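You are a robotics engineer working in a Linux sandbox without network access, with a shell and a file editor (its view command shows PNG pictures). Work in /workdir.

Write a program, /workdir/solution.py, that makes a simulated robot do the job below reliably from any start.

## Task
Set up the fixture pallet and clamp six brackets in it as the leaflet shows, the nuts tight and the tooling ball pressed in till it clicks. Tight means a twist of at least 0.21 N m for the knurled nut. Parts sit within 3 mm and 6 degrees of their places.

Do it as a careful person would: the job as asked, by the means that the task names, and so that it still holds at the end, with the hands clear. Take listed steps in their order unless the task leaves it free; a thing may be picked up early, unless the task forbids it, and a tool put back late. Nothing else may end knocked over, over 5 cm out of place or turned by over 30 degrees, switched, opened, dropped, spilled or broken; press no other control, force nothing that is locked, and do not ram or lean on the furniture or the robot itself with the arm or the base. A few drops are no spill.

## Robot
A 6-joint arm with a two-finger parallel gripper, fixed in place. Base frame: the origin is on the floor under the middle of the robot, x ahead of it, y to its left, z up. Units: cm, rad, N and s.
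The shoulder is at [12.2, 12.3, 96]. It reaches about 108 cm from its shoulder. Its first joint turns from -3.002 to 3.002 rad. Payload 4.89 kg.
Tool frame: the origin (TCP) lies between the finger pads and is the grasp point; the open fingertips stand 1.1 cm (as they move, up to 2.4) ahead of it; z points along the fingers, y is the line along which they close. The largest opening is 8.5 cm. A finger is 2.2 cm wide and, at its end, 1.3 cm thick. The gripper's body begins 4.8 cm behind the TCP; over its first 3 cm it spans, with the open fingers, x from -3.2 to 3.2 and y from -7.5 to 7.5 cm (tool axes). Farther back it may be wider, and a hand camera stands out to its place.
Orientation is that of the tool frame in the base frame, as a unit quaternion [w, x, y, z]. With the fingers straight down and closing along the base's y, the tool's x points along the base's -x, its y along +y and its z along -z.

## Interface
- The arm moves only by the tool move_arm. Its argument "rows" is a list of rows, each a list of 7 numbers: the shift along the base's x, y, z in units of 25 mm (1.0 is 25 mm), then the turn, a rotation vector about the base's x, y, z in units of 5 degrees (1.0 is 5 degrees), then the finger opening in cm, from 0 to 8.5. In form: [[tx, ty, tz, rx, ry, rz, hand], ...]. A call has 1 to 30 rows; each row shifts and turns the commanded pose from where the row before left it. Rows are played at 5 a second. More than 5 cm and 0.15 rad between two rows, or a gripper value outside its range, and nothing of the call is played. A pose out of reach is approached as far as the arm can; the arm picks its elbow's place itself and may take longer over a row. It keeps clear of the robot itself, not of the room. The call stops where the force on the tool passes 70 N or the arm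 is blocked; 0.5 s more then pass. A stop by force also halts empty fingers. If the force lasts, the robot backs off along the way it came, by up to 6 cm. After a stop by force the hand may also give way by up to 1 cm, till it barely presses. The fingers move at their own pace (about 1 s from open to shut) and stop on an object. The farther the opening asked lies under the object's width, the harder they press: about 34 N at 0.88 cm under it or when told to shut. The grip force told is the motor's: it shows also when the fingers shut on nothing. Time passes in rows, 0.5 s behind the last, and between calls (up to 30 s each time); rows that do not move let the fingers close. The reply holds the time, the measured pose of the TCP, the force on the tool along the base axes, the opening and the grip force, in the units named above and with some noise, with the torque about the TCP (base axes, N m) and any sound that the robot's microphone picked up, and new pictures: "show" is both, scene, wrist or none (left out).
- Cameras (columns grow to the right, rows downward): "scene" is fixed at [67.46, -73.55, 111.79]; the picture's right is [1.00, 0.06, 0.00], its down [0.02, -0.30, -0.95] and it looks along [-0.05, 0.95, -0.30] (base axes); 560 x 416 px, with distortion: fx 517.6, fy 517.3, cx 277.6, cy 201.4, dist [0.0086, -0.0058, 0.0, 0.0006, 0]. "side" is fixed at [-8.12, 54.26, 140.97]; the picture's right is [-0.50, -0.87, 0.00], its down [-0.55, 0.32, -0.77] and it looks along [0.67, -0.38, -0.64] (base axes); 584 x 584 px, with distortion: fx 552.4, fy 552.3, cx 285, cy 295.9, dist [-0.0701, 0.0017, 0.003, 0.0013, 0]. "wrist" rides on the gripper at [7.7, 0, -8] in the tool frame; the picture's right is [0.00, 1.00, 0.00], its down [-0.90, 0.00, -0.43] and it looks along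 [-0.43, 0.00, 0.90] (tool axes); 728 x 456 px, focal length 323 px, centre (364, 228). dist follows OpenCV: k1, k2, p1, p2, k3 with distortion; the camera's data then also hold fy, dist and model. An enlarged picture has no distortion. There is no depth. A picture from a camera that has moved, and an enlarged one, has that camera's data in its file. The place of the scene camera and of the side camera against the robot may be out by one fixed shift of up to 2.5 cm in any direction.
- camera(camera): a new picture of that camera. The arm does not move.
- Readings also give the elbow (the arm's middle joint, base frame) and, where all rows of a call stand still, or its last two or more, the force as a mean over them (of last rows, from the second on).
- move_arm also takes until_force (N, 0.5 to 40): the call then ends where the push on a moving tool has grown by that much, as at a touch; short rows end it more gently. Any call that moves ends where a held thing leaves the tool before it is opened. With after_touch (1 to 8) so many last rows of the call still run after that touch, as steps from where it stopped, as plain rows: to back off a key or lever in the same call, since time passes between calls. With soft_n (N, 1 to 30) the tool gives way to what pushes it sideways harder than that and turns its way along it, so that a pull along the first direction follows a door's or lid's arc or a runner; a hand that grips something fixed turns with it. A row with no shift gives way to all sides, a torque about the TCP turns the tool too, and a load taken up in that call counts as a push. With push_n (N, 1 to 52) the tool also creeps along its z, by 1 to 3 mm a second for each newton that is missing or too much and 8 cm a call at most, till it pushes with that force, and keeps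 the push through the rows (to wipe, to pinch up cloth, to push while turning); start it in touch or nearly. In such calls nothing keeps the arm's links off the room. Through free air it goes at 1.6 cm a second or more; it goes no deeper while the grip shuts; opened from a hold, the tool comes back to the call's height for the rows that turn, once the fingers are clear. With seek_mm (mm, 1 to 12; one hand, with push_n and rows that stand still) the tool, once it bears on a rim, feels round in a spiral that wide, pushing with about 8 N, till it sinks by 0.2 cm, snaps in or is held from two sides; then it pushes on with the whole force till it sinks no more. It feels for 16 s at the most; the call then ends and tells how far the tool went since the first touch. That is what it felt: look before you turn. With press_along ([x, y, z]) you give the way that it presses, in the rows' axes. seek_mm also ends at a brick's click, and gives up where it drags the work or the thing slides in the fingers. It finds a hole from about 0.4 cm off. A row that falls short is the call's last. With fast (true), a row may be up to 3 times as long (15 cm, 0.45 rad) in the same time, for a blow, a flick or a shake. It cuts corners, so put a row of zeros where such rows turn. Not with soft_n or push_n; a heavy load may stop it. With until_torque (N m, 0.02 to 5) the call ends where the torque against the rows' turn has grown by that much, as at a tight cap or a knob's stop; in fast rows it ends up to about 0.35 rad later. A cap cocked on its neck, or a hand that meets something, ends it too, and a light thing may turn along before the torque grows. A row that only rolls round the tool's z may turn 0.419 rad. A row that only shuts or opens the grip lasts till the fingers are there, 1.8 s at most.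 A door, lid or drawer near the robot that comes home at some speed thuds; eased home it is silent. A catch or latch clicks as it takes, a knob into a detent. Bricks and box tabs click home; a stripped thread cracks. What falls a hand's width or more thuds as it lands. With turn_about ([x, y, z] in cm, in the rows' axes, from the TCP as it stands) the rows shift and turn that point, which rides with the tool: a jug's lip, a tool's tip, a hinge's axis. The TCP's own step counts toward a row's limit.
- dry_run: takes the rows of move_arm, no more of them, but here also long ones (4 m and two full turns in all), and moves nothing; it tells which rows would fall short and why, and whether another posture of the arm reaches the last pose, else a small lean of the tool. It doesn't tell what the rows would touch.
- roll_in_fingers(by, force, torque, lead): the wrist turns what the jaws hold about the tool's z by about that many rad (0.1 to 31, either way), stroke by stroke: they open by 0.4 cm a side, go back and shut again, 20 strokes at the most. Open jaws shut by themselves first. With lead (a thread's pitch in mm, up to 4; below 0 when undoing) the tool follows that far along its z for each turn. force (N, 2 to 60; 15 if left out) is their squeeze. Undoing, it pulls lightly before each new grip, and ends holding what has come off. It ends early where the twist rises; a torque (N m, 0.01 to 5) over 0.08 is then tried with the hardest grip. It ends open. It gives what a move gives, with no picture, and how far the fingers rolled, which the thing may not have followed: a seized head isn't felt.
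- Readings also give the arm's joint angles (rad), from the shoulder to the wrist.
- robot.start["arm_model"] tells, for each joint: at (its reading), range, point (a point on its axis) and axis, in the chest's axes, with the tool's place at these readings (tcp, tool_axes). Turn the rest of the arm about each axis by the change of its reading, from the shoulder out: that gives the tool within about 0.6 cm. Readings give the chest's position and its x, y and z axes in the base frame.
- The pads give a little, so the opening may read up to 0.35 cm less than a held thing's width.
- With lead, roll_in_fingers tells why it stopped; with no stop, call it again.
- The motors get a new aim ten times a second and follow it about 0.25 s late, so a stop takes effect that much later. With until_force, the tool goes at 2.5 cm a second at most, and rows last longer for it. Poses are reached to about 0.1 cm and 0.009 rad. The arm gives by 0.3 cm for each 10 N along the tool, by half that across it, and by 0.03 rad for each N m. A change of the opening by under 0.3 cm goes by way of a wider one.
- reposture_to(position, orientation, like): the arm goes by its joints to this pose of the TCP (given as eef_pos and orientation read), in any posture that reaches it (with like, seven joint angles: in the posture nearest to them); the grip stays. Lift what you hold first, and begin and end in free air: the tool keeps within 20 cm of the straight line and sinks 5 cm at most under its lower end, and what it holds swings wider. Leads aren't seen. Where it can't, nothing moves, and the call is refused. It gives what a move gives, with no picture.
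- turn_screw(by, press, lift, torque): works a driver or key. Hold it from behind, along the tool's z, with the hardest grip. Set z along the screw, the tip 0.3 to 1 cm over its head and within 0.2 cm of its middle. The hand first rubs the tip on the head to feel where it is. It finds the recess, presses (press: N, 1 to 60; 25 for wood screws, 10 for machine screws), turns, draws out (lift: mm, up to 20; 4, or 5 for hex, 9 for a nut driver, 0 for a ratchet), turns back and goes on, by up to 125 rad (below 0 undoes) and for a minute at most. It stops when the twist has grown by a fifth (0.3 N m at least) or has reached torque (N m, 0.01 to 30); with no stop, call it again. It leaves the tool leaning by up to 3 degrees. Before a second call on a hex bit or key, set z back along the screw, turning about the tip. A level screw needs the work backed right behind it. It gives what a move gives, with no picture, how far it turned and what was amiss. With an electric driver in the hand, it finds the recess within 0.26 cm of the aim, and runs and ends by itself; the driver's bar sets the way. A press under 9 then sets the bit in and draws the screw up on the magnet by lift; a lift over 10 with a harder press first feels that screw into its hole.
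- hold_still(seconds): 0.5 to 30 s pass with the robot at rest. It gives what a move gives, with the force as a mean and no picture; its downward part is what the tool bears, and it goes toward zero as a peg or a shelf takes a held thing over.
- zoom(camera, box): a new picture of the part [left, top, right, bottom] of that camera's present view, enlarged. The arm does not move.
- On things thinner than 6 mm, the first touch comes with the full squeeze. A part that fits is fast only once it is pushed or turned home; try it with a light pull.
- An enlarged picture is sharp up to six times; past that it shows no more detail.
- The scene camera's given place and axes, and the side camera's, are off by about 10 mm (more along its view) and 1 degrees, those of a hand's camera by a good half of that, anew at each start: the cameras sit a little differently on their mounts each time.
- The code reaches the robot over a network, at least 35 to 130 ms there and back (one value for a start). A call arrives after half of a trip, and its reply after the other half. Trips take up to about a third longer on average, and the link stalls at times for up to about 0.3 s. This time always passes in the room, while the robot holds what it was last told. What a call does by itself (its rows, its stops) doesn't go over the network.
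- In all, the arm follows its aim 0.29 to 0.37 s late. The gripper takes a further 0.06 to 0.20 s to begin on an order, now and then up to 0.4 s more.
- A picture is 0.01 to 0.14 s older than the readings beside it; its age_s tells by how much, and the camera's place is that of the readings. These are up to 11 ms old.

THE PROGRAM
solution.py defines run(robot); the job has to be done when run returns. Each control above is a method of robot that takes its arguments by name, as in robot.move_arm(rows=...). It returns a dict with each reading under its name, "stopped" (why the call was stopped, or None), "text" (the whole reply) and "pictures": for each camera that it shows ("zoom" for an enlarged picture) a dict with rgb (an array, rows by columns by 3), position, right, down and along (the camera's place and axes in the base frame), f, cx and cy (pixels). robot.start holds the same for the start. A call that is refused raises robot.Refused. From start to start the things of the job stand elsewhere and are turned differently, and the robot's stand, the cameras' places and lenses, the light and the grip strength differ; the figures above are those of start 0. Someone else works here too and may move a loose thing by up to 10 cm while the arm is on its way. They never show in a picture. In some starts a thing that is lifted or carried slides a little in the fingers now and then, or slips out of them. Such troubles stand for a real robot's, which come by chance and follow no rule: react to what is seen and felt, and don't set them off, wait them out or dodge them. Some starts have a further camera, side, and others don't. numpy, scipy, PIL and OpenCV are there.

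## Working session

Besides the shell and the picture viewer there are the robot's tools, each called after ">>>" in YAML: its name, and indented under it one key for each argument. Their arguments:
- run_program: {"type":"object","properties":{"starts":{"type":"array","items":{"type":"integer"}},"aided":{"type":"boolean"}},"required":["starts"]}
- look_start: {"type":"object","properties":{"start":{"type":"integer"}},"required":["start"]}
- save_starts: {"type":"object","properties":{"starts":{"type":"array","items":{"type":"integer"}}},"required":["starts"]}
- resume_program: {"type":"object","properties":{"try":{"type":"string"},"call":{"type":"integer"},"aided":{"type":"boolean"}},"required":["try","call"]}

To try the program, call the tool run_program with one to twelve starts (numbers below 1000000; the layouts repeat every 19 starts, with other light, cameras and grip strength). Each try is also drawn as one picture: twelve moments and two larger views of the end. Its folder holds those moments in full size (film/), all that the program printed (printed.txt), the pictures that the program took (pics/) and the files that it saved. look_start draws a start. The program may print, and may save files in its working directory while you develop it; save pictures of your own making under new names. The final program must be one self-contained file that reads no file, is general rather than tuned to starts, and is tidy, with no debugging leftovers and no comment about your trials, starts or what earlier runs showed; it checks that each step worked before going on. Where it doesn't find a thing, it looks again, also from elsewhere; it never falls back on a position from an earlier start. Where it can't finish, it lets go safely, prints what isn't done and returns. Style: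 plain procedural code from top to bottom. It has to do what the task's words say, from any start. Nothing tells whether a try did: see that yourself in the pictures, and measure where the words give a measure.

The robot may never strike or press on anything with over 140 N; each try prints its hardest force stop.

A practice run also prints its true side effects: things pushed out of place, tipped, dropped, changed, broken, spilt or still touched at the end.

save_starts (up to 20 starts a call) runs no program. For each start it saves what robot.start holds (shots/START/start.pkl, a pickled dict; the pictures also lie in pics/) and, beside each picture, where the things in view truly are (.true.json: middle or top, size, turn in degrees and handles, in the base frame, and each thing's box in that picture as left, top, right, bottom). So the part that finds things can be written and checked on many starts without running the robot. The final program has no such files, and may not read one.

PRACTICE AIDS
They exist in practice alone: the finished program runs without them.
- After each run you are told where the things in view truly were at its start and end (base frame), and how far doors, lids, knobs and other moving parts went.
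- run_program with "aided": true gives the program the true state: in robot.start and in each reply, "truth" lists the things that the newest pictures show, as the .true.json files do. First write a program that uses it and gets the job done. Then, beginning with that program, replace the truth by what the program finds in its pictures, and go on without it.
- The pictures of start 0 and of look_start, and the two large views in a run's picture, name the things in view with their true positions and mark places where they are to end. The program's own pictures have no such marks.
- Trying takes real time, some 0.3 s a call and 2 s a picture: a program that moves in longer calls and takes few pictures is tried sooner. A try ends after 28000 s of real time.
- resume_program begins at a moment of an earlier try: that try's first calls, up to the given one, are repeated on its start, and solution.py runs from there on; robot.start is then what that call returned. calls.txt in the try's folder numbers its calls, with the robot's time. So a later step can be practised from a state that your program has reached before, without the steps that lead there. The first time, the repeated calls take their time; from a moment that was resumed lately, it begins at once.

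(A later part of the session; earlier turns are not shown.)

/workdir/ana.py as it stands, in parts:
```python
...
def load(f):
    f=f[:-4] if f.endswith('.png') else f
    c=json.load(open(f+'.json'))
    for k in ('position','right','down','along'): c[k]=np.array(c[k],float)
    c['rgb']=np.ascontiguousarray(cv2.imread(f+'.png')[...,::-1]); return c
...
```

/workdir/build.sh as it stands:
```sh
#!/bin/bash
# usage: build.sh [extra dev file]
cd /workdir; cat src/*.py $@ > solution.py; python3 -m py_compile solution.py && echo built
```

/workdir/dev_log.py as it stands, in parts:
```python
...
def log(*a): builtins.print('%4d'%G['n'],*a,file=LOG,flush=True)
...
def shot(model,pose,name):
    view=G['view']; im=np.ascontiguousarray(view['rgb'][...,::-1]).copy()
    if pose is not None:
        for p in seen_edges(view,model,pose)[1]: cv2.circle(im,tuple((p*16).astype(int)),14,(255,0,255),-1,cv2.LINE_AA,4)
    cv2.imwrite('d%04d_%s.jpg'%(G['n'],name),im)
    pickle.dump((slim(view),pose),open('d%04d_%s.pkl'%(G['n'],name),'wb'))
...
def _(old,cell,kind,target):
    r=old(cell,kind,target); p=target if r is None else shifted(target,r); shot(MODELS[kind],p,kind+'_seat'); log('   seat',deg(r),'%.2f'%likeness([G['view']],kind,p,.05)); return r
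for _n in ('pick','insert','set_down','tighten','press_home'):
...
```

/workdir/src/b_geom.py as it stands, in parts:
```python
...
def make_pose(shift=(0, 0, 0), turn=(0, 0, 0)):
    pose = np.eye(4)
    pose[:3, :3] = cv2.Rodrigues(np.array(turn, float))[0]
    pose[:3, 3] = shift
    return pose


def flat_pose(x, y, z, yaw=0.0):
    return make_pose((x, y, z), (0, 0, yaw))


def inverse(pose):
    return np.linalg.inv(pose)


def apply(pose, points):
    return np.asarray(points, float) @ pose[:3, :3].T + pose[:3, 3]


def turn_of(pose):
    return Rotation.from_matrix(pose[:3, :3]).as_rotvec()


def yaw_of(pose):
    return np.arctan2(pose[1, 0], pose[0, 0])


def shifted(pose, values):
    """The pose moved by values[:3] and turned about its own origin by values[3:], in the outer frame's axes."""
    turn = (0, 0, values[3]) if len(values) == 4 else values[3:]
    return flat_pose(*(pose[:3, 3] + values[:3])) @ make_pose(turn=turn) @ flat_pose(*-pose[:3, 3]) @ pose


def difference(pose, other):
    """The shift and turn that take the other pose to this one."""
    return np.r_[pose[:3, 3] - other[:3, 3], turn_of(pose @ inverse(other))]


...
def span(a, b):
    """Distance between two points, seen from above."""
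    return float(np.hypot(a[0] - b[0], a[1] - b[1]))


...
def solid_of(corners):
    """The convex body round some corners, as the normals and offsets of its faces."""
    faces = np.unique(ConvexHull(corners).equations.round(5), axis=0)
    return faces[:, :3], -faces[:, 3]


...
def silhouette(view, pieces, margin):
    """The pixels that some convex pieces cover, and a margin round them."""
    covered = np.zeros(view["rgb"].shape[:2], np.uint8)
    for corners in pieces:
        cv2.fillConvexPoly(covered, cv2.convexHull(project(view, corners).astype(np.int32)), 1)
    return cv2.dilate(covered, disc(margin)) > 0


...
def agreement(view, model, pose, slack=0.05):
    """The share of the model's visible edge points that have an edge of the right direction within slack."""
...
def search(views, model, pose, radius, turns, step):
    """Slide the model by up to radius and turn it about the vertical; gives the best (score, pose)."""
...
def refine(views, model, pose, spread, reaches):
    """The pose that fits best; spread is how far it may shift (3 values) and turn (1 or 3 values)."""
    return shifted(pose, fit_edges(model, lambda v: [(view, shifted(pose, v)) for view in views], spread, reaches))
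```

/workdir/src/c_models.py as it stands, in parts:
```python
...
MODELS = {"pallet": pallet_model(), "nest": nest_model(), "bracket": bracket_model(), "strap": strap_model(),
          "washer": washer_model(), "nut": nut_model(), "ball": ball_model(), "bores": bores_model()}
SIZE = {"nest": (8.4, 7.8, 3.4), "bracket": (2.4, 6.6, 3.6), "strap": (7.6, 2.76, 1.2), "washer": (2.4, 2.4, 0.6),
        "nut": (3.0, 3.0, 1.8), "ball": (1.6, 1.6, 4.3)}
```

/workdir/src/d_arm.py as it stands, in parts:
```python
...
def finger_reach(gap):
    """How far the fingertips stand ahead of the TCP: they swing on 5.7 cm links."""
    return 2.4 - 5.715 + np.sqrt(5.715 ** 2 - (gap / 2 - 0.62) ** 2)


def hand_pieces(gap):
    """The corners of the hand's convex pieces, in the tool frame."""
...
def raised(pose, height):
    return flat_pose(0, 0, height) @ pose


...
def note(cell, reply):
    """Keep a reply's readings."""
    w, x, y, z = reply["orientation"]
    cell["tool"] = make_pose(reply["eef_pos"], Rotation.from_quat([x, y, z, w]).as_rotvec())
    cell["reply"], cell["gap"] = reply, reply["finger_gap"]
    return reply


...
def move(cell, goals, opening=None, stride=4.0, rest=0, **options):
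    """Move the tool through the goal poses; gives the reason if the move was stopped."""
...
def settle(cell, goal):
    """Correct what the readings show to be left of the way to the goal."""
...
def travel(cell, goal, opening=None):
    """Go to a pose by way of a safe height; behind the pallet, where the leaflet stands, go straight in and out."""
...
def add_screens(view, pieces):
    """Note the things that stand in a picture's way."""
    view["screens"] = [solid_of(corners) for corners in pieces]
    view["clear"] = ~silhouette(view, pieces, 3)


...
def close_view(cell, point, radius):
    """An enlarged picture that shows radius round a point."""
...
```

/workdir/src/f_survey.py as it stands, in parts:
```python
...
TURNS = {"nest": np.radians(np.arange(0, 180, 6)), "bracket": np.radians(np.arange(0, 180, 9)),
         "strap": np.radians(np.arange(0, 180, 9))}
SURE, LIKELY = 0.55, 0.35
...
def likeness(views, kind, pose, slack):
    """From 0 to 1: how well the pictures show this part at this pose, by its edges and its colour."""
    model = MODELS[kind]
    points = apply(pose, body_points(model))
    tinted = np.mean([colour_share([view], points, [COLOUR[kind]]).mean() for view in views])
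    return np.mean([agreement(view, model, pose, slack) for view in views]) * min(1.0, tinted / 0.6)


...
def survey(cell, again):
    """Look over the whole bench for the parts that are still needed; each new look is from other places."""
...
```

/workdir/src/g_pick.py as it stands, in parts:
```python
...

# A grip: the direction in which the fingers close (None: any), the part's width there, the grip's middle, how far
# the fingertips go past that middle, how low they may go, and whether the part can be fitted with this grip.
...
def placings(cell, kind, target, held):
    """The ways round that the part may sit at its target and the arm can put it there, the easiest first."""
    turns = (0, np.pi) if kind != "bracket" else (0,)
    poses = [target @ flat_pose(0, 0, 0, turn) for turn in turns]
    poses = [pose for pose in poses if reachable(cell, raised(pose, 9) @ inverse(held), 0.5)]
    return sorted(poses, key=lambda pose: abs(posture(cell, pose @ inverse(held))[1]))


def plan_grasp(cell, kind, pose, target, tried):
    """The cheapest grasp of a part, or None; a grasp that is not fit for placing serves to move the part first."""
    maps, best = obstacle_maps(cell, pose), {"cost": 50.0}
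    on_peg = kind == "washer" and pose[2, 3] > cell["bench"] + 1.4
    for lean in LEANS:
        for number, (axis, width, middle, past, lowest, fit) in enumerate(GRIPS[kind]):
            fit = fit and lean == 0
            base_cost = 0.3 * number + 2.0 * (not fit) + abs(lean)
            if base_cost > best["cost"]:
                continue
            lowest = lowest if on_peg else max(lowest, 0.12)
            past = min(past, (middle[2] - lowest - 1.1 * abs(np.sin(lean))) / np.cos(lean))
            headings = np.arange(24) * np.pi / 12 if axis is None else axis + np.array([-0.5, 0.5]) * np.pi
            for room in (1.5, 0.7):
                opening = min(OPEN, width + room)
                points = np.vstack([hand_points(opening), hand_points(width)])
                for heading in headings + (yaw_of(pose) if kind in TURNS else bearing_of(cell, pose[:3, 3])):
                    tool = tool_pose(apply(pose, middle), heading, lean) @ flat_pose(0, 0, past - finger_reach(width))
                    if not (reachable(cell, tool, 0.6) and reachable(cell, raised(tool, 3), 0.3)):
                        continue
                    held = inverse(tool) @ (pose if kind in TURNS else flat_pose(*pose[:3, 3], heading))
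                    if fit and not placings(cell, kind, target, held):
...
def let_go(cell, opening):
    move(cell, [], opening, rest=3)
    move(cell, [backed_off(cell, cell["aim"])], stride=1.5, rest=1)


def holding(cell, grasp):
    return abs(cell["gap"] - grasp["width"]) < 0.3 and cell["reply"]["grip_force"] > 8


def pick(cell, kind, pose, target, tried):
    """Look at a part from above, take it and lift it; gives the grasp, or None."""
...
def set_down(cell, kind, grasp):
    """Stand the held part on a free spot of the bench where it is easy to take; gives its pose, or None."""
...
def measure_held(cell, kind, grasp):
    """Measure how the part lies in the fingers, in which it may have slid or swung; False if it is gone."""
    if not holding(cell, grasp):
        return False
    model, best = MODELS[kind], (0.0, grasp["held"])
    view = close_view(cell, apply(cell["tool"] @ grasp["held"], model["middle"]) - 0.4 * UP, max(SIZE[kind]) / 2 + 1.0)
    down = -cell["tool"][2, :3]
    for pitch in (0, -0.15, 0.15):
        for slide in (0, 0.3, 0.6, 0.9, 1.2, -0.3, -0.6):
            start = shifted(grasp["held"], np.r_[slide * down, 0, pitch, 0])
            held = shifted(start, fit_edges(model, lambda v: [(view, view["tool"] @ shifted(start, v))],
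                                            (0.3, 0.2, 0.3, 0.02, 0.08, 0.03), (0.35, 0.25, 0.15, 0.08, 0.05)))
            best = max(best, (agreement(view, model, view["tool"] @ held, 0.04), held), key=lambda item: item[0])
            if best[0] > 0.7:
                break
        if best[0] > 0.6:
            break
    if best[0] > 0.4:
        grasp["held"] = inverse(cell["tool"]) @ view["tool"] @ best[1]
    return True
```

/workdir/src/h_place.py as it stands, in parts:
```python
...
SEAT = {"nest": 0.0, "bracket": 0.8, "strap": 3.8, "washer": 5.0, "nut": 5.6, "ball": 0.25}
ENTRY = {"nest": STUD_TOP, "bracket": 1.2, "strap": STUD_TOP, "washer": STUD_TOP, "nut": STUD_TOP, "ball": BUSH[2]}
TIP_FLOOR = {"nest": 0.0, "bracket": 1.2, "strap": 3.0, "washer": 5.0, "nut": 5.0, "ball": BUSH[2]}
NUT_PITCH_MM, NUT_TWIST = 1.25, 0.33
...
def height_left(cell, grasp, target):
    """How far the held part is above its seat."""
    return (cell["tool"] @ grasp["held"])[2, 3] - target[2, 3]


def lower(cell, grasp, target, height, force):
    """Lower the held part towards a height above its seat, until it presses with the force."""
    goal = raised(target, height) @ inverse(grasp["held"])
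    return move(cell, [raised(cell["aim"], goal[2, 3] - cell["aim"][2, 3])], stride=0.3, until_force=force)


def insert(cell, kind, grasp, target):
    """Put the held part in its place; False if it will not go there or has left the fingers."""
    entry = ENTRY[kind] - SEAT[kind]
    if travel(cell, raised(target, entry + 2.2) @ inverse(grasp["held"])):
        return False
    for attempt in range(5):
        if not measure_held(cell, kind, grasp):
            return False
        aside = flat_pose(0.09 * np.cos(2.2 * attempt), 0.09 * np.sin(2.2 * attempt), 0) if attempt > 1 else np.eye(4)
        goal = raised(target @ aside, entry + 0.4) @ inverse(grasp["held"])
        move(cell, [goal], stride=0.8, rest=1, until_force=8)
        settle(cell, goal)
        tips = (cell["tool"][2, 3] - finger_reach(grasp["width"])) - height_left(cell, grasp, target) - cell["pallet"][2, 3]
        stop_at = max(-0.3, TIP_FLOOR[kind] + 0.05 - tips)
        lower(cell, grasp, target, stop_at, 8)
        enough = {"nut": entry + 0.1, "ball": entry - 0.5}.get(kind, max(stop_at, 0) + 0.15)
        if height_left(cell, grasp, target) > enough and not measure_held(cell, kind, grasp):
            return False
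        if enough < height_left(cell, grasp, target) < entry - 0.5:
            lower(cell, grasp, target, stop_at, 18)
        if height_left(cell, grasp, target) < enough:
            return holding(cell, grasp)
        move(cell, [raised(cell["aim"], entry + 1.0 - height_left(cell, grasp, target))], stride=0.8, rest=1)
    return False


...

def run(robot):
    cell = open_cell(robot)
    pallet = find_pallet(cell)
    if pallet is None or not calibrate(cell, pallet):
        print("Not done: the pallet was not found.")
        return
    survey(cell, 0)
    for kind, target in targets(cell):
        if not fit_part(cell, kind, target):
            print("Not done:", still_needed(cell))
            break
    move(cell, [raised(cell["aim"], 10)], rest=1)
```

View /tmp/m.png

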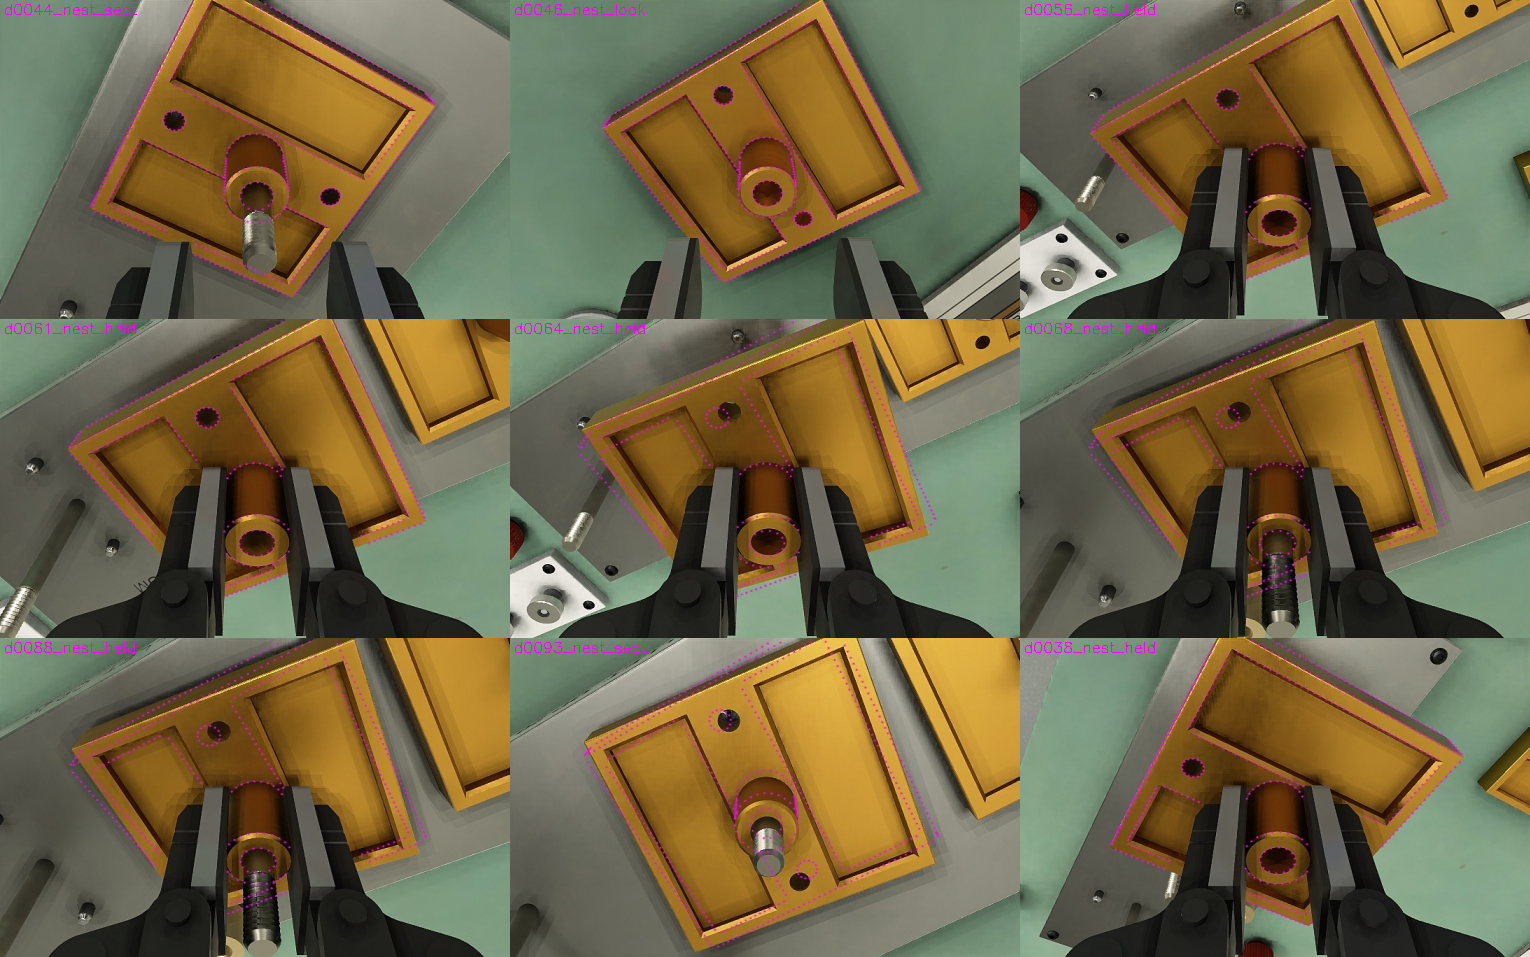

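```bash
cd /workdir; cat >> dev.py <<'EOF'
def fat(v):
    v=dict(v); v['rgb']=cv2.imdecode(v['png'],1); add_screens(v,[apply(v['tool'],c) for c in hand_pieces(v['gap'])]); return v
def dshot(f):
    v,p=pickle.load(open(f,'rb')); return fat(v),p
def deg(d): return np.r_[d[:3],np.degrees(d[3:])]
EOF
cat > t13.py <<'EOF'
from dev import *
m=MODELS['nest']
for f in sorted(glob.glob('runs/014_start0/d*nest_held.pkl')):
    v,p=dshot(f)
    s,q=search([v],m,p,0.3,np.radians(np.arange(-14,15,1)),0.05)
    q=refine([v],m,q,(.2,.2,.3,.05,.05,.05),(.2,.1,.06,.05))
    h=inverse(v['tool']@make_pose(turn=(0,np.pi,0)))@q
    print(f[-19:-14],'%.2f %.2f'%(agreement(v,m,p,.04),agreement(v,m,q,.04)),h[:3,3],np.degrees(turn_of(h@flat_pose(0,0,0,-yaw_of(h))))[:2],'yaw %.1f'%np.degrees(yaw_of(h)), 'gap',v['gap'])
EOF
python3 t13.py; cat dev_m2.py | head -80
```

```text
d0038 0.92 0.92 [ 0.036  0.011 -3.88 ] [-0.007 -0.13 ] yaw 150.4 gap 1.72
d0056 0.96 0.96 [-0.01   0.011 -3.809] [-0.037  0.011] yaw 119.9 gap 1.72
d0061 0.96 0.96 [-0.026  0.014 -3.803] [0.104 0.336] yaw 118.8 gap 1.72
d0064 0.19 0.96 [-0.049  0.02  -3.811] [ 0.263 -0.104] yaw 112.3 gap 1.64
d0068 0.23 0.90 [-0.061  0.016 -3.816] [0.105 0.355] yaw 112.3 gap 1.64
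d0071 0.17 0.96 [-0.075  0.021 -3.8  ] [0.279 0.724] yaw 112.3 gap 1.64
d0075 0.25 0.91 [-0.064  0.023 -3.806] [0.333 0.377] yaw 112.4 gap 1.64
d0078 0.17 0.96 [-0.067  0.024 -3.8  ] [0.392 0.446] yaw 112.4 gap 1.64
d0081 0.25 0.96 [-0.063  0.023 -3.803] [0.369 0.371] yaw 112.5 gap 1.64
d0084 0.21 0.96 [-0.066  0.021 -3.801] [0.273 0.43 ] yaw 112.4 gap 1.64
d0088 0.27 0.90 [-0.069  0.022 -3.802] [0.319 0.517] yaw 112.5 gap 1.64
d0120 0.96 0.96 [ 0.046  0.01  -3.793] [-0.065  0.153] yaw 119.9 gap 1.7
d0126 0.97 0.97 [ 0.032  0.009 -3.786] [-0.078  0.469] yaw 119.6 gap 1.7
d0129 0.22 0.95 [-0.009  0.019 -3.663] [0.224 0.567] yaw 113.4 gap 1.66
d0132 0.19 0.96 [-0.006  0.02  -3.667] [0.275 0.503] yaw 113.4 gap 1.66
d0135 0.17 0.96 [-0.009  0.02  -3.662] [0.258 0.55 ] yaw 113.3 gap 1.66
d0139 0.17 0.97 [-0.006  0.021 -3.668] [0.299 0.496] yaw 113.3 gap 1.66
d0142 0.22 0.96 [-0.008  0.021 -3.662] [0.297 0.53 ] yaw 113.3 gap 1.66
d0145 0.19 0.95 [-0.008  0.02  -3.661] [0.257 0.509] yaw 113.3 gap 1.66
d0147 0.20 0.96 [-0.008  0.021 -3.662] [0.275 0.519] yaw 113.3 gap 1.66
d0151 0.20 0.96 [-0.005  0.021 -3.667] [0.312 0.47 ] yaw 113.3 gap 1.66

import pickle,builtins,os
LOG=open('log.txt','w')
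def log(*a): builtins.print(*a,file=LOG,flush=True)
np.set_printoptions(precision=3,suppress=True,linewidth=150)
def err(a,b): return np.r_[a[:3,3]-b[:3,3],np.degrees(turn_of(a@inverse(b)))]
class Count:
    def __init__(s,r,n=0): s.r=r; s.n=n; s.start=r.start; s.Refused=r.Refused
    def __getattr__(s,k):
        def f(**kw): s.n+=1; return getattr(s.r,k)(**kw)
        return f
NP=[0]
def shot(view,model,pose,name):
    im=np.ascontiguousarray(view['rgb'][...,::-1]).copy()
    for p in seen_edges(view,model,pose)[1]: cv2.circle(im,tuple((p*16).astype(int)),14,(255,0,255),-1,cv2.LINE_AA,4)
    NP[0]+=1; cv2.imwrite('d%03d_%s.jpg'%(NP[0],name),im)
    pickle.dump(({k:view[k] for k in ('rgb','f','pose','screens','centre','tool')},pose),open('d%03d_%s.pkl'%(NP[0],name),'wb'))
def settle(cell, goal):
    for k in range(5):
        miss, twist = goal[:3, 3] - cell["tool"][:3, 3], turn_of(goal @ inverse(cell["tool"]))
        if np.abs(miss[:2]).max() < 0.06 and abs(miss[2])<0.1 and np.abs(twist).max() < 0.008: break
        cell["aim"]=shifted(goal,-0.7*np.r_[miss,twist]); move(cell, [goal], rest=1)
    log('   settled',k,err(cell['tool'],goal))
GRIP={"nest": (1.8, 1.7), "bracket": (5.78, 2.4), "strap": (2.76, 0.25), "washer": (2.4, 0.12), "nut": (2.96, 0.7), "ball": (1.6, 1.5)}
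SIZE={"nest":5.5,"bracket":3.8,"strap":4.2,"washer":1.6,"nut":2,"ball":2.4}
def inspect(cell,kind,pose,radius):
    m=MODELS[kind]; view=close_view(cell,apply(pose,m['middle']),SIZE[kind]+radius*.7)
    turns=np.radians(np.arange(-6,7,2)) if kind in('nest','bracket','strap') else [0]
    pose=search(view,m,pose,radius,turns,0.1)[1]
    pose=refine([view],m,pose,(.3,.3,.03,.05 if len(turns)>1 else 1e-4),(.3,.2,.1,.06))
    shot(view,m,pose,kind+'_look'); return agreement(view,m,pose),pose,view
def in_hand(cell,kind,held):
    m=MODELS[kind]; pose=cell['tool']@held
    view=close_view(cell,apply(pose,m['middle']),SIZE[kind])
    v=fit_edges(m,lambda v:[(view,view['tool']@shifted(held,v))],(.3,.2,.2,.03,.1,.03),(.3,.2,.1,.06,.04))
    new=shifted(held,v); shot(view,m,view['tool']@new,kind+'_held')
    log('  in hand',v[:3],np.degrees(v[3:]),'agree %.2f'%agreement(view,m,view['tool']@new),'tool gap',err(view['tool'],cell['tool']))
    return inverse(cell['tool'])@view['tool']@new
def transit(cell,goal,opening=None):
    z=cell['pallet'][2,3]+14
    a=raised(cell['aim'],max(0,z-cell['aim'][2,3])); b=raised(goal,max(0,z-goal[2,3]))
    return move(cell,[a,b,goal],opening,rest=1)
def F(cell): return cell['reply']['wrist_force'],cell['reply']['wrist_torque'],cell['gap'],cell['reply']['grip_force']
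def do(cell,kind,pose,target):
    log('==',kind,'call',cell['robot'].n)
    w,tip=GRIP[kind]; P=cell['pallet']; robot=cell['robot']
    def grasp(pose,h): return tool_pose(pose[:3,3]+UP*(tip+finger_reach(w)),h)
    b=bearing_of(cell,pose[:3,3])
    if kind=='nest': rel=np.pi/2
    else: rel=0
    if kind in('nest','bracket','strap'):
        if abs(wrap(yaw_of(pose)+rel-b))>np.pi/2: pose=pose@flat_pose(0,0,0,np.pi)
    else: pose=flat_pose(*pose[:3,3],b)
    transit(cell,raised(grasp(pose,yaw_of(pose)+rel),6),OPEN)
    a,new,view=inspect(cell,kind,pose,1.0); log('  look %.2f'%a,err(new,pose)); pose=new
    if kind=='bracket':
        m=bracket_bores(new_model(0.1)); m['solids']=MODELS['bracket']['solids']
        sc=[agreement(view,m,pose@flat_pose(0,0,0,t),0.06) for t in (0,np.pi)]; log('  bores',sc)
        if sc[1]>sc[0]: target=target@flat_pose(0,0,0,np.pi)
    if kind in('washer','nut'): target=target@flat_pose(0,0,0,np.pi/2)
    if kind=='ball': target=target@flat_pose(0,0,0,-np.pi/2*-1)
    g=grasp(pose,yaw_of(pose)+rel)
    move(cell,[raised(g,4)],w+1.6,rest=2)
    s=move(cell,[g],stride=1,until_force=8); log('  down',s); settle(cell,g)
    move(cell,[],0,rest=4); log('  grip',F(cell))
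    held=inverse(cell['tool'])@pose
    s=move(cell,[raised(cell['aim'],4)],stride=1.5,rest=1); log('  lift',s,F(cell))
    held=in_hand(cell,kind,held)
    entry={'nest':6.3,'bracket':1.2,'strap':6.3,'washer':6.3,'nut':6.3,'ball':1.6}[kind]+P[2,3]-target[2,3]
    s=transit(cell,raised(target,entry+1.5)@inverse(held)); log('  carry',s,F(cell))
    held=in_hand(cell,kind,held)
    g=raised(target,entry+0.3)@inverse(held)
    move(cell,[g],stride=1,rest=1); settle(cell,g)
    pickle.dump(dict({k:v for k,v in cell.items() if k not in('robot','reply')},held=held,target=target,n=robot.n),open('cell%d.pkl'%robot.n,'wb'))
    log('  over entry, call',robot.n)
    s=move(cell,[raised(target,-0.3)@inverse(held)],stride=0.3,until_force=7)
    log('  insert',s and s[:30],err(cell['tool']@held,target),F(cell))
    if kind=='nut':
        for k in range(4):
            r=note(cell,robot.roll_in_fingers(by=20,force=15,torque=0.35,lead=1.25)); log(r['text']); cell['aim']=cell['tool']
```

```bash
cd /workdir
python3 - <<'EOF'
import re
s=open('src/g_pick.py').read()
a=s.index('# A grip:'); b=s.index('LEANS =')
s=s[:a]+'''# A grip: the hand's possible headings in the part's frame, the part's width between the fingers, the grip's middle,
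# how far the fingertips go past that middle, how low they may go, and whether the part can be fitted with this grip.
ALONG_X, ALONG_Y, ANY = np.array([0, np.pi]), np.array([-0.5, 0.5]) * np.pi, np.arange(24) * np.pi / 12
BOSS_FLATS = (np.arange(8) + 0.5) * np.pi / 4
GRIPS = {"nest": [(BOSS_FLATS, 1.7, (0, 0, 2.4), 1.05, 1.32, True)],
         "bracket": [(ALONG_X, 5.8, (0, 0, 3.44), 1.7, 0.9, True), (ALONG_X, 5.8, (0, 0, 3.44), 0.85, 0.9, True),
                     (ALONG_Y, 0.8, (0, 0, 2.3), 1.0, 0.9, False)],
         "strap": [(ALONG_X, 2.78, (0, 0, 0.6), 0.48, 0.12, True), (ALONG_Y, 7.6, (0, 0, 0.4), 0.28, 0.12, False),
                   (ALONG_X, 2.78, (1.6, 0, 0.6), 0.48, 0.12, False), (ALONG_X, 2.78, (-1.6, 0, 0.6), 0.48, 0.12, False)],
         "washer": [(ANY, 2.37, (0, 0, 0.3), 0.75, -0.45, True)],
         "nut": [(ANY, 2.95, (0, 0, 1.2), 1.03, 0.15, True)],
         "ball": [(ANY, 1.57, (0, 0, 2.0), 0.52, 1.3, True)]}
'''+s[b:]
s=s.replace("(axis, width, middle, past, lowest, fit)","(headings, width, middle, past, lowest, fit)")
s=s.replace("            headings = np.arange(24) * np.pi / 12 if axis is None else axis + np.array([-0.5, 0.5]) * np.pi\n","")
s=s.replace('''    return abs(cell["gap"] - grasp["width"]) < 0.3 and''','''    return -0.4 < cell["gap"] - grasp["width"] < 0.3 and''')
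s=s.replace('''    for pitch in (0, -0.15, 0.15):
        for slide in (0, 0.3, 0.6, 0.9, 1.2, -0.3, -0.6):
            start = shifted(grasp["held"], np.r_[slide * down, 0, pitch, 0])
''','''    for pitch, twist in [(0, 0), (-0.15, 0), (0.15, 0)] + [(0, -0.1), (0, 0.1)] * (kind == "nest"):
        for slide in (0, 0.3, 0.6, 0.9, 1.2, -0.3, -0.6):
            start = shifted(grasp["held"], np.r_[slide * down, 0, pitch, twist])
''')
open('src/g_pick.py','w').write(s)

s=open('src/d_arm.py').read()
s=s.replace('''    view["screens"] = [solid_of(corners) for corners in pieces]
    view["clear"] = ~silhouette(view, pieces, 3)
''','''    view["screens"] = view.get("screens", []) + [solid_of(corners) for corners in pieces]
    view["clear"] = view.get("clear", True) & ~silhouette(view, pieces, 3)
''')
open('src/d_arm.py','w').write(s)

s=open('src/h_place.py').read()
a=s.index('def insert('); b=s.index('def run(')
s=s[:a]+'''def line_up(cell, grasp, pose):
    """Bring the held part to a pose, as exactly as the arm can."""
    goal = pose @ inverse(grasp["held"])
    move(cell, [goal], stride=0.8, rest=1, until_force=10)
    settle(cell, goal)


def insert(cell, kind, grasp, target):
    """Put the held part in its place; False if it will not go there or has left the fingers."""
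    entry = ENTRY[kind] - SEAT[kind]
    if travel(cell, raised(target, entry + 2.2) @ inverse(grasp["held"])):
        return False
    for attempt in range(5):
        if not measure_held(cell, kind, grasp):
            return False
        aside = flat_pose(0.09 * np.cos(2.2 * attempt), 0.09 * np.sin(2.2 * attempt), 0) if attempt > 1 else np.eye(4)
        line_up(cell, grasp, raised(target @ aside, entry + 0.4))
        tips = (cell["tool"][2, 3] - finger_reach(grasp["width"])) - height_left(cell, grasp, target) - cell["pallet"][2, 3]
        stop_at = max(-0.3, TIP_FLOOR[kind] + 0.05 - tips)
        enough = {"nut": entry + 0.1, "ball": entry - 0.5}.get(kind, max(stop_at, 0) + 0.15)
        if kind == "nest":
            if not lower(cell, grasp, target, entry - 1.0, 8) or height_left(cell, grasp, target) < entry - 0.5:
                lower(cell, grasp, target, 1.1, 25)
                if not measure_held(cell, kind, grasp):
                    return False
                if abs(difference(cell["tool"] @ grasp["held"], target)[5]) > 0.012:
                    line_up(cell, grasp, raised(target, 1.1))
        lower(cell, grasp, target, stop_at, 8)
        if height_left(cell, grasp, target) > enough and not measure_held(cell, kind, grasp):
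            return False
        if enough < height_left(cell, grasp, target) < entry - 0.5:
            lower(cell, grasp, target, stop_at, 18)
        if height_left(cell, grasp, target) < enough + 0.35 * (kind == "nest"):
            return holding(cell, grasp)
        move(cell, [raised(cell["aim"], entry + 1.0 - height_left(cell, grasp, target))], stride=0.8, rest=1)
    return False


def tighten(cell):
    """Run the nut down in the fingers until it takes the twist; True if it did."""
    for _ in range(5):
        reply = note(cell, cell["robot"].roll_in_fingers(by=31, force=15, torque=NUT_TWIST, lead=NUT_PITCH_MM))
        cell["aim"] = cell["tool"]
        if reply["stopped"]:
            return True
    return False


def press_home(cell, grasp, target):
    """Press the ball into the bush until it clicks; True if it was heard."""
    for force in (15, 22, 30):
        move(cell, [raised(cell["aim"], -1.5)], stride=0.1, until_force=force)
        if "heard" in cell["reply"]["text"]:
            return True
    return False


def measure_seat(cell, kind, target):
    """The pose of the part that is at a target under the hand; None if none is to be seen there."""
    model, best = MODELS[kind], (0.45, None)
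    view = close_view(cell, apply(target, model["middle"]), max(SIZE[kind]) / 2 + 0.8)
    add_screens(view, [apply(pose, corners) for other, pose in cell["placed"] for corners in MODELS[other]["pieces"]
                       if span(pose[:3, 3], target[:3, 3]) < 8])
    play = 0.15 if kind == "bracket" else 0.05
    for height in (0, 0.4, 0.8):
        pose = raised(target, height)
        if height and kind in TURNS:
            pose = search([view], model, pose, 0.2, np.radians(np.arange(-90, 90, 2)), 0.08)[1]
        pose = refine([view], model, pose, (play, play, 0.2, 0.02 if kind in TURNS else 1e-4), (0.3, 0.2, 0.1, 0.06))
        best = max(best, (likeness([view], kind, pose, 0.05), pose), key=lambda item: item[0])
        if best[0] > 0.8:
            break
    return best[1]


def fit_part(cell, kind, target):
    """Fetch a part of a kind and fit it at the target; True once it is seen to sit there."""
    tried, looks = [], 0
    for _ in range(8):
        if not cell["loose"][kind]:
            looks += 1
            if looks > 2:
                return False
            survey(cell, looks)
            continue
        score, pose = cell["loose"][kind].pop(0)
        grasp = pick(cell, kind, pose, target, tried)
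        if grasp is None:
            if score > SURE:
                cell["loose"][kind] = []
            continue
        if not grasp["fit"]:
            place = set_down(cell, kind, grasp)
            cell["loose"][kind] = [] if place is None else [(1.0, place)] + cell["loose"][kind]
            continue
        place = placings(cell, kind, target, grasp["held"])[0]
        done = insert(cell, kind, grasp, place)
        if done and kind == "nut":
            done = tighten(cell)
        if done and kind == "ball":
            done = press_home(cell, grasp, place)
        let_go(cell, grasp["width"] + 1.2)
        found = measure_seat(cell, kind, place)
        if found is None:
            cell["loose"][kind] = []
        elif kind in ("nut", "ball") or (np.abs(difference(found, place)) < (0.2, 0.2, 0.2, 1, 1, 0.06)).all():
            cell["placed"].append((kind, target))
            return True
        else:
            cell["loose"][kind].insert(0, (1.0, found))
    return False


'''+s[b:]
open('src/h_place.py','w').write(s)
s=open('dev_log.py').read()
s=s.replace('''r=old(cell,kind,target); p=target if r is None else shifted(target,r); shot(MODELS[kind],p,kind+'_seat'); log('   seat',deg(r),''','''r=old(cell,kind,target); p=target if r is None else r; shot(MODELS[kind],p,kind+'_seat'); log('   seat',None if r is None else deg(difference(r,target)),''')
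open('dev_log.py','w').write(s)
EOF
./build.sh dev_log.py
```

```text
built
```

>>> run_program:
  starts: [0,4,5]

```text
start 0: the program ran to its end; ended at 330 s after 194 calls; force stops 2, the hardest at 82 N; side effects: none; picture: runs/015_start0/film.png
truly, at the start (base frame, cm): twin nest middle [58.6, 34.2, 75.7], turned 135.0 degrees; pallet bracket middle [29.7, 47.9, 75.8], turned 128.0 degrees; pallet bracket middle [33.3, 27.7, 76.2], turned 109.0 degrees; strap clamp middle [68.6, -12.5, 74.6], turned 57.0 degrees; thick washer middle [76.0, -0.3, 76.0], turned -45.0 degrees; twin nest middle [66.2, 21.0, 75.7], turned -26.0 degrees; pallet bracket middle [44.6, 31.9, 76.2], turned 158.0 degrees; pallet bracket middle [23.9, 40.2, 75.8], turned 111.0 degrees; strap clamp middle [86.5, -13.9, 74.6], turned -73.0 degrees; thick washer middle [79.6, -3.9, 76.0], turned -45.0 degrees; twin nest middle [80.3, 14.6, 75.7], turned 117.0 degrees; pallet bracket middle [48.2, 53.9, 75.8], turned 47.0 degrees; pallet bracket middle [50.1, 44.7, 75.8], turned 128.0 degrees; strap clamp middle [75.8, -18.5, 74.6], turned -165.0 degrees; thick washer middle [83.1, -7.4, 76.0], turned -45.0 degrees; knurled nut middle [59.4, -7.9, 74.9], turned 163.0 degrees
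truly, at the end (base frame, cm): twin nest middle [61.5, 3.4, 77.9], turned 135.0 degrees; pallet bracket middle [29.7, 47.9, 75.8], turned 128.0 degrees; pallet bracket middle [46.5, 18.8, 86.0], turned -45.0 degrees; strap clamp middle [68.6, -12.5, 74.6], turned 57.0 degrees; thick washer middle [76.0, -0.3, 76.0], turned -45.0 degrees; twin nest middle [47.9, 16.9, 77.9], turned -45.0 degrees; pallet bracket middle [46.2, 18.6, 78.8], turned -45.0 degrees; pallet bracket middle [23.9, 40.2, 75.8], turned 111.0 degrees; strap clamp middle [86.5, -13.9, 74.6], turned -73.0 degrees; thick washer middle [79.6, -3.9, 76.0], turned -45.0 degrees; twin nest middle [54.7, 10.1, 77.9], turned 135.0 degrees; pallet bracket middle [48.2, 53.9, 75.8], turned 47.0 degrees; pallet bracket middle [46.8, 18.7, 82.4], turned -45.0 degrees; strap clamp middle [75.8, -18.5, 74.6], turned -165.0 degrees; thick washer middle [83.1, -7.4, 76.0], turned -45.0 degrees; knurled nut middle [59.4, -7.9, 74.9], turned 163.0 degrees
Not done: {'nest': 0, 'nut': 3, 'strap': 3, 'bracket': 6, 'washer': 3, 'ball': 1}

start 4: the program ran to its end; ended at 354 s after 211 calls; force stops 0; side effects: none; picture: runs/015_start4/film.png
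truly, at the start (base frame, cm): twin nest middle [64.3, 56.1, 75.7], turned 121.0 degrees; pallet bracket middle [35.4, 59.4, 76.2], turned -50.0 degrees; pallet bracket middle [31.3, 66.5, 75.8], turned 158.0 degrees; strap clamp middle [73.7, 14.4, 74.6], turned 11.0 degrees; thick washer middle [79.5, 24.4, 76.0], turned -45.0 degrees; twin nest middle [72.3, 46.7, 75.7], turned -58.0 degrees; pallet bracket middle [54.7, 72.0, 75.8], turned -166.0 degrees; pallet bracket middle [41.9, 80.3, 75.8], turned -6.0 degrees; strap clamp middle [78.8, 5.3, 74.6], turned -27.0 degrees; thick washer middle [83.1, 20.9, 76.0], turned -45.0 degrees; twin nest middle [82.7, 36.8, 75.7], turned 34.0 degrees; pallet bracket middle [36.2, 45.1, 75.8], turned 44.0 degrees; pallet bracket middle [25.6, 62.4, 75.8], turned 49.0 degrees; strap clamp middle [85.3, 10.4, 74.6], turned 2.0 degrees; thick washer middle [86.6, 17.3, 76.0], turned -45.0 degrees; knurled nut middle [62.6, 44.7, 74.9], turned -118.0 degrees
truly, at the end (base frame, cm): twin nest middle [51.4, 41.7, 77.9], turned 135.0 degrees; pallet bracket middle [49.7, 43.4, 78.8], turned -46.0 degrees; pallet bracket middle [42.8, 49.3, 75.9], turned -44.0 degrees; strap clamp middle [73.7, 14.4, 74.6], turned 11.0 degrees; thick washer middle [79.5, 24.4, 76.0], turned -45.0 degrees; twin nest middle [58.2, 34.9, 77.9], turned -45.0 degrees; pallet bracket middle [51.2, 42.7, 82.2], turned -46.0 degrees; pallet bracket middle [41.9, 80.3, 75.8], turned -6.0 degrees; strap clamp middle [78.8, 5.3, 74.6], turned -27.0 degrees; thick washer middle [83.1, 20.9, 76.0], turned -45.0 degrees; twin nest middle [65.0, 28.0, 77.9], turned -45.0 degrees; pallet bracket middle [36.2, 45.1, 75.8], turned 44.0 degrees; pallet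 bracket middle [25.6, 62.4, 75.8], turned 49.0 degrees; strap clamp middle [85.3, 10.4, 74.6], turned 2.0 degrees; thick washer middle [86.6, 17.3, 76.0], turned -45.0 degrees; knurled nut middle [62.6, 44.7, 74.9], turned -118.0 degrees
Not done: {'nest': 0, 'nut': 3, 'strap': 3, 'bracket': 6, 'washer': 3, 'ball': 1}

start 5: the program ran to its end; ended at 309 s after 184 calls; force stops 1, the hardest at 74 N; side effects: none; picture: runs/015_start5/film.png
truly, at the start (base frame, cm): twin nest middle [57.1, 59.4, 75.7], turned -145.0 degrees; pallet bracket middle [53.6, 71.3, 75.8], turned 144.0 degrees; pallet bracket middle [45.3, 54.9, 75.8], turned 134.0 degrees; strap clamp middle [58.0, 22.8, 74.6], turned -43.0 degrees; thick washer middle [76.0, 27.9, 76.0], turned -45.0 degrees; twin nest middle [67.3, 52.7, 75.7], turned -43.0 degrees; pallet bracket middle [35.1, 59.6, 76.2], turned -45.0 degrees; pallet bracket middle [25.5, 68.7, 75.8], turned 130.0 degrees; strap clamp middle [72.0, 17.9, 74.6], turned 66.0 degrees; thick washer middle [79.5, 24.4, 76.0], turned -45.0 degrees; twin nest middle [74.3, 41.8, 75.7], turned -57.0 degrees; pallet bracket middle [33.1, 75.1, 75.8], turned -41.0 degrees; pallet bracket middle [26.1, 57.9, 75.8], turned -138.0 degrees; strap clamp middle [75.1, 11.6, 74.6], turned 43.0 degrees; thick washer middle [83.1, 20.9, 76.0], turned -45.0 degrees; knurled nut middle [81.5, 36.1, 74.9], turned -27.0 degrees
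truly, at the end (base frame, cm): twin nest middle [54.6, 38.4, 77.9], turned 135.0 degrees; pallet bracket middle [53.6, 71.3, 75.8], turned 144.0 degrees; pallet bracket middle [45.3, 54.9, 75.8], turned 134.0 degrees; strap clamp middle [58.0, 22.8, 74.6], turned -43.0 degrees; thick washer middle [76.0, 27.9, 76.0], turned -45.0 degrees; twin nest middle [47.9, 45.2, 77.9], turned -45.0 degrees; pallet bracket middle [47.0, 47.6, 82.4], turned -45.0 degrees; pallet bracket middle [46.4, 47.1, 86.0], turned -45.0 degrees; strap clamp middle [72.0, 17.9, 74.6], turned 66.0 degrees; thick washer middle [79.5, 24.4, 76.0], turned -45.0 degrees; twin nest middle [61.5, 31.6, 77.9], turned -45.0 degrees; pallet bracket middle [46.3, 46.9, 78.8], turned -45.0 degrees; pallet bracket middle [26.1, 57.9, 75.8], turned -138.0 degrees; strap clamp middle [75.1, 11.6, 74.6], turned 43.0 degrees; thick washer middle [83.1, 20.9, 76.0], turned -45.0 degrees; knurled nut middle [81.5, 36.1, 74.9], turned -27.0 degrees
Not done: {'nest': 0, 'nut': 3, 'strap': 3, 'bracket': 6, 'washer': 3, 'ball': 1}
```

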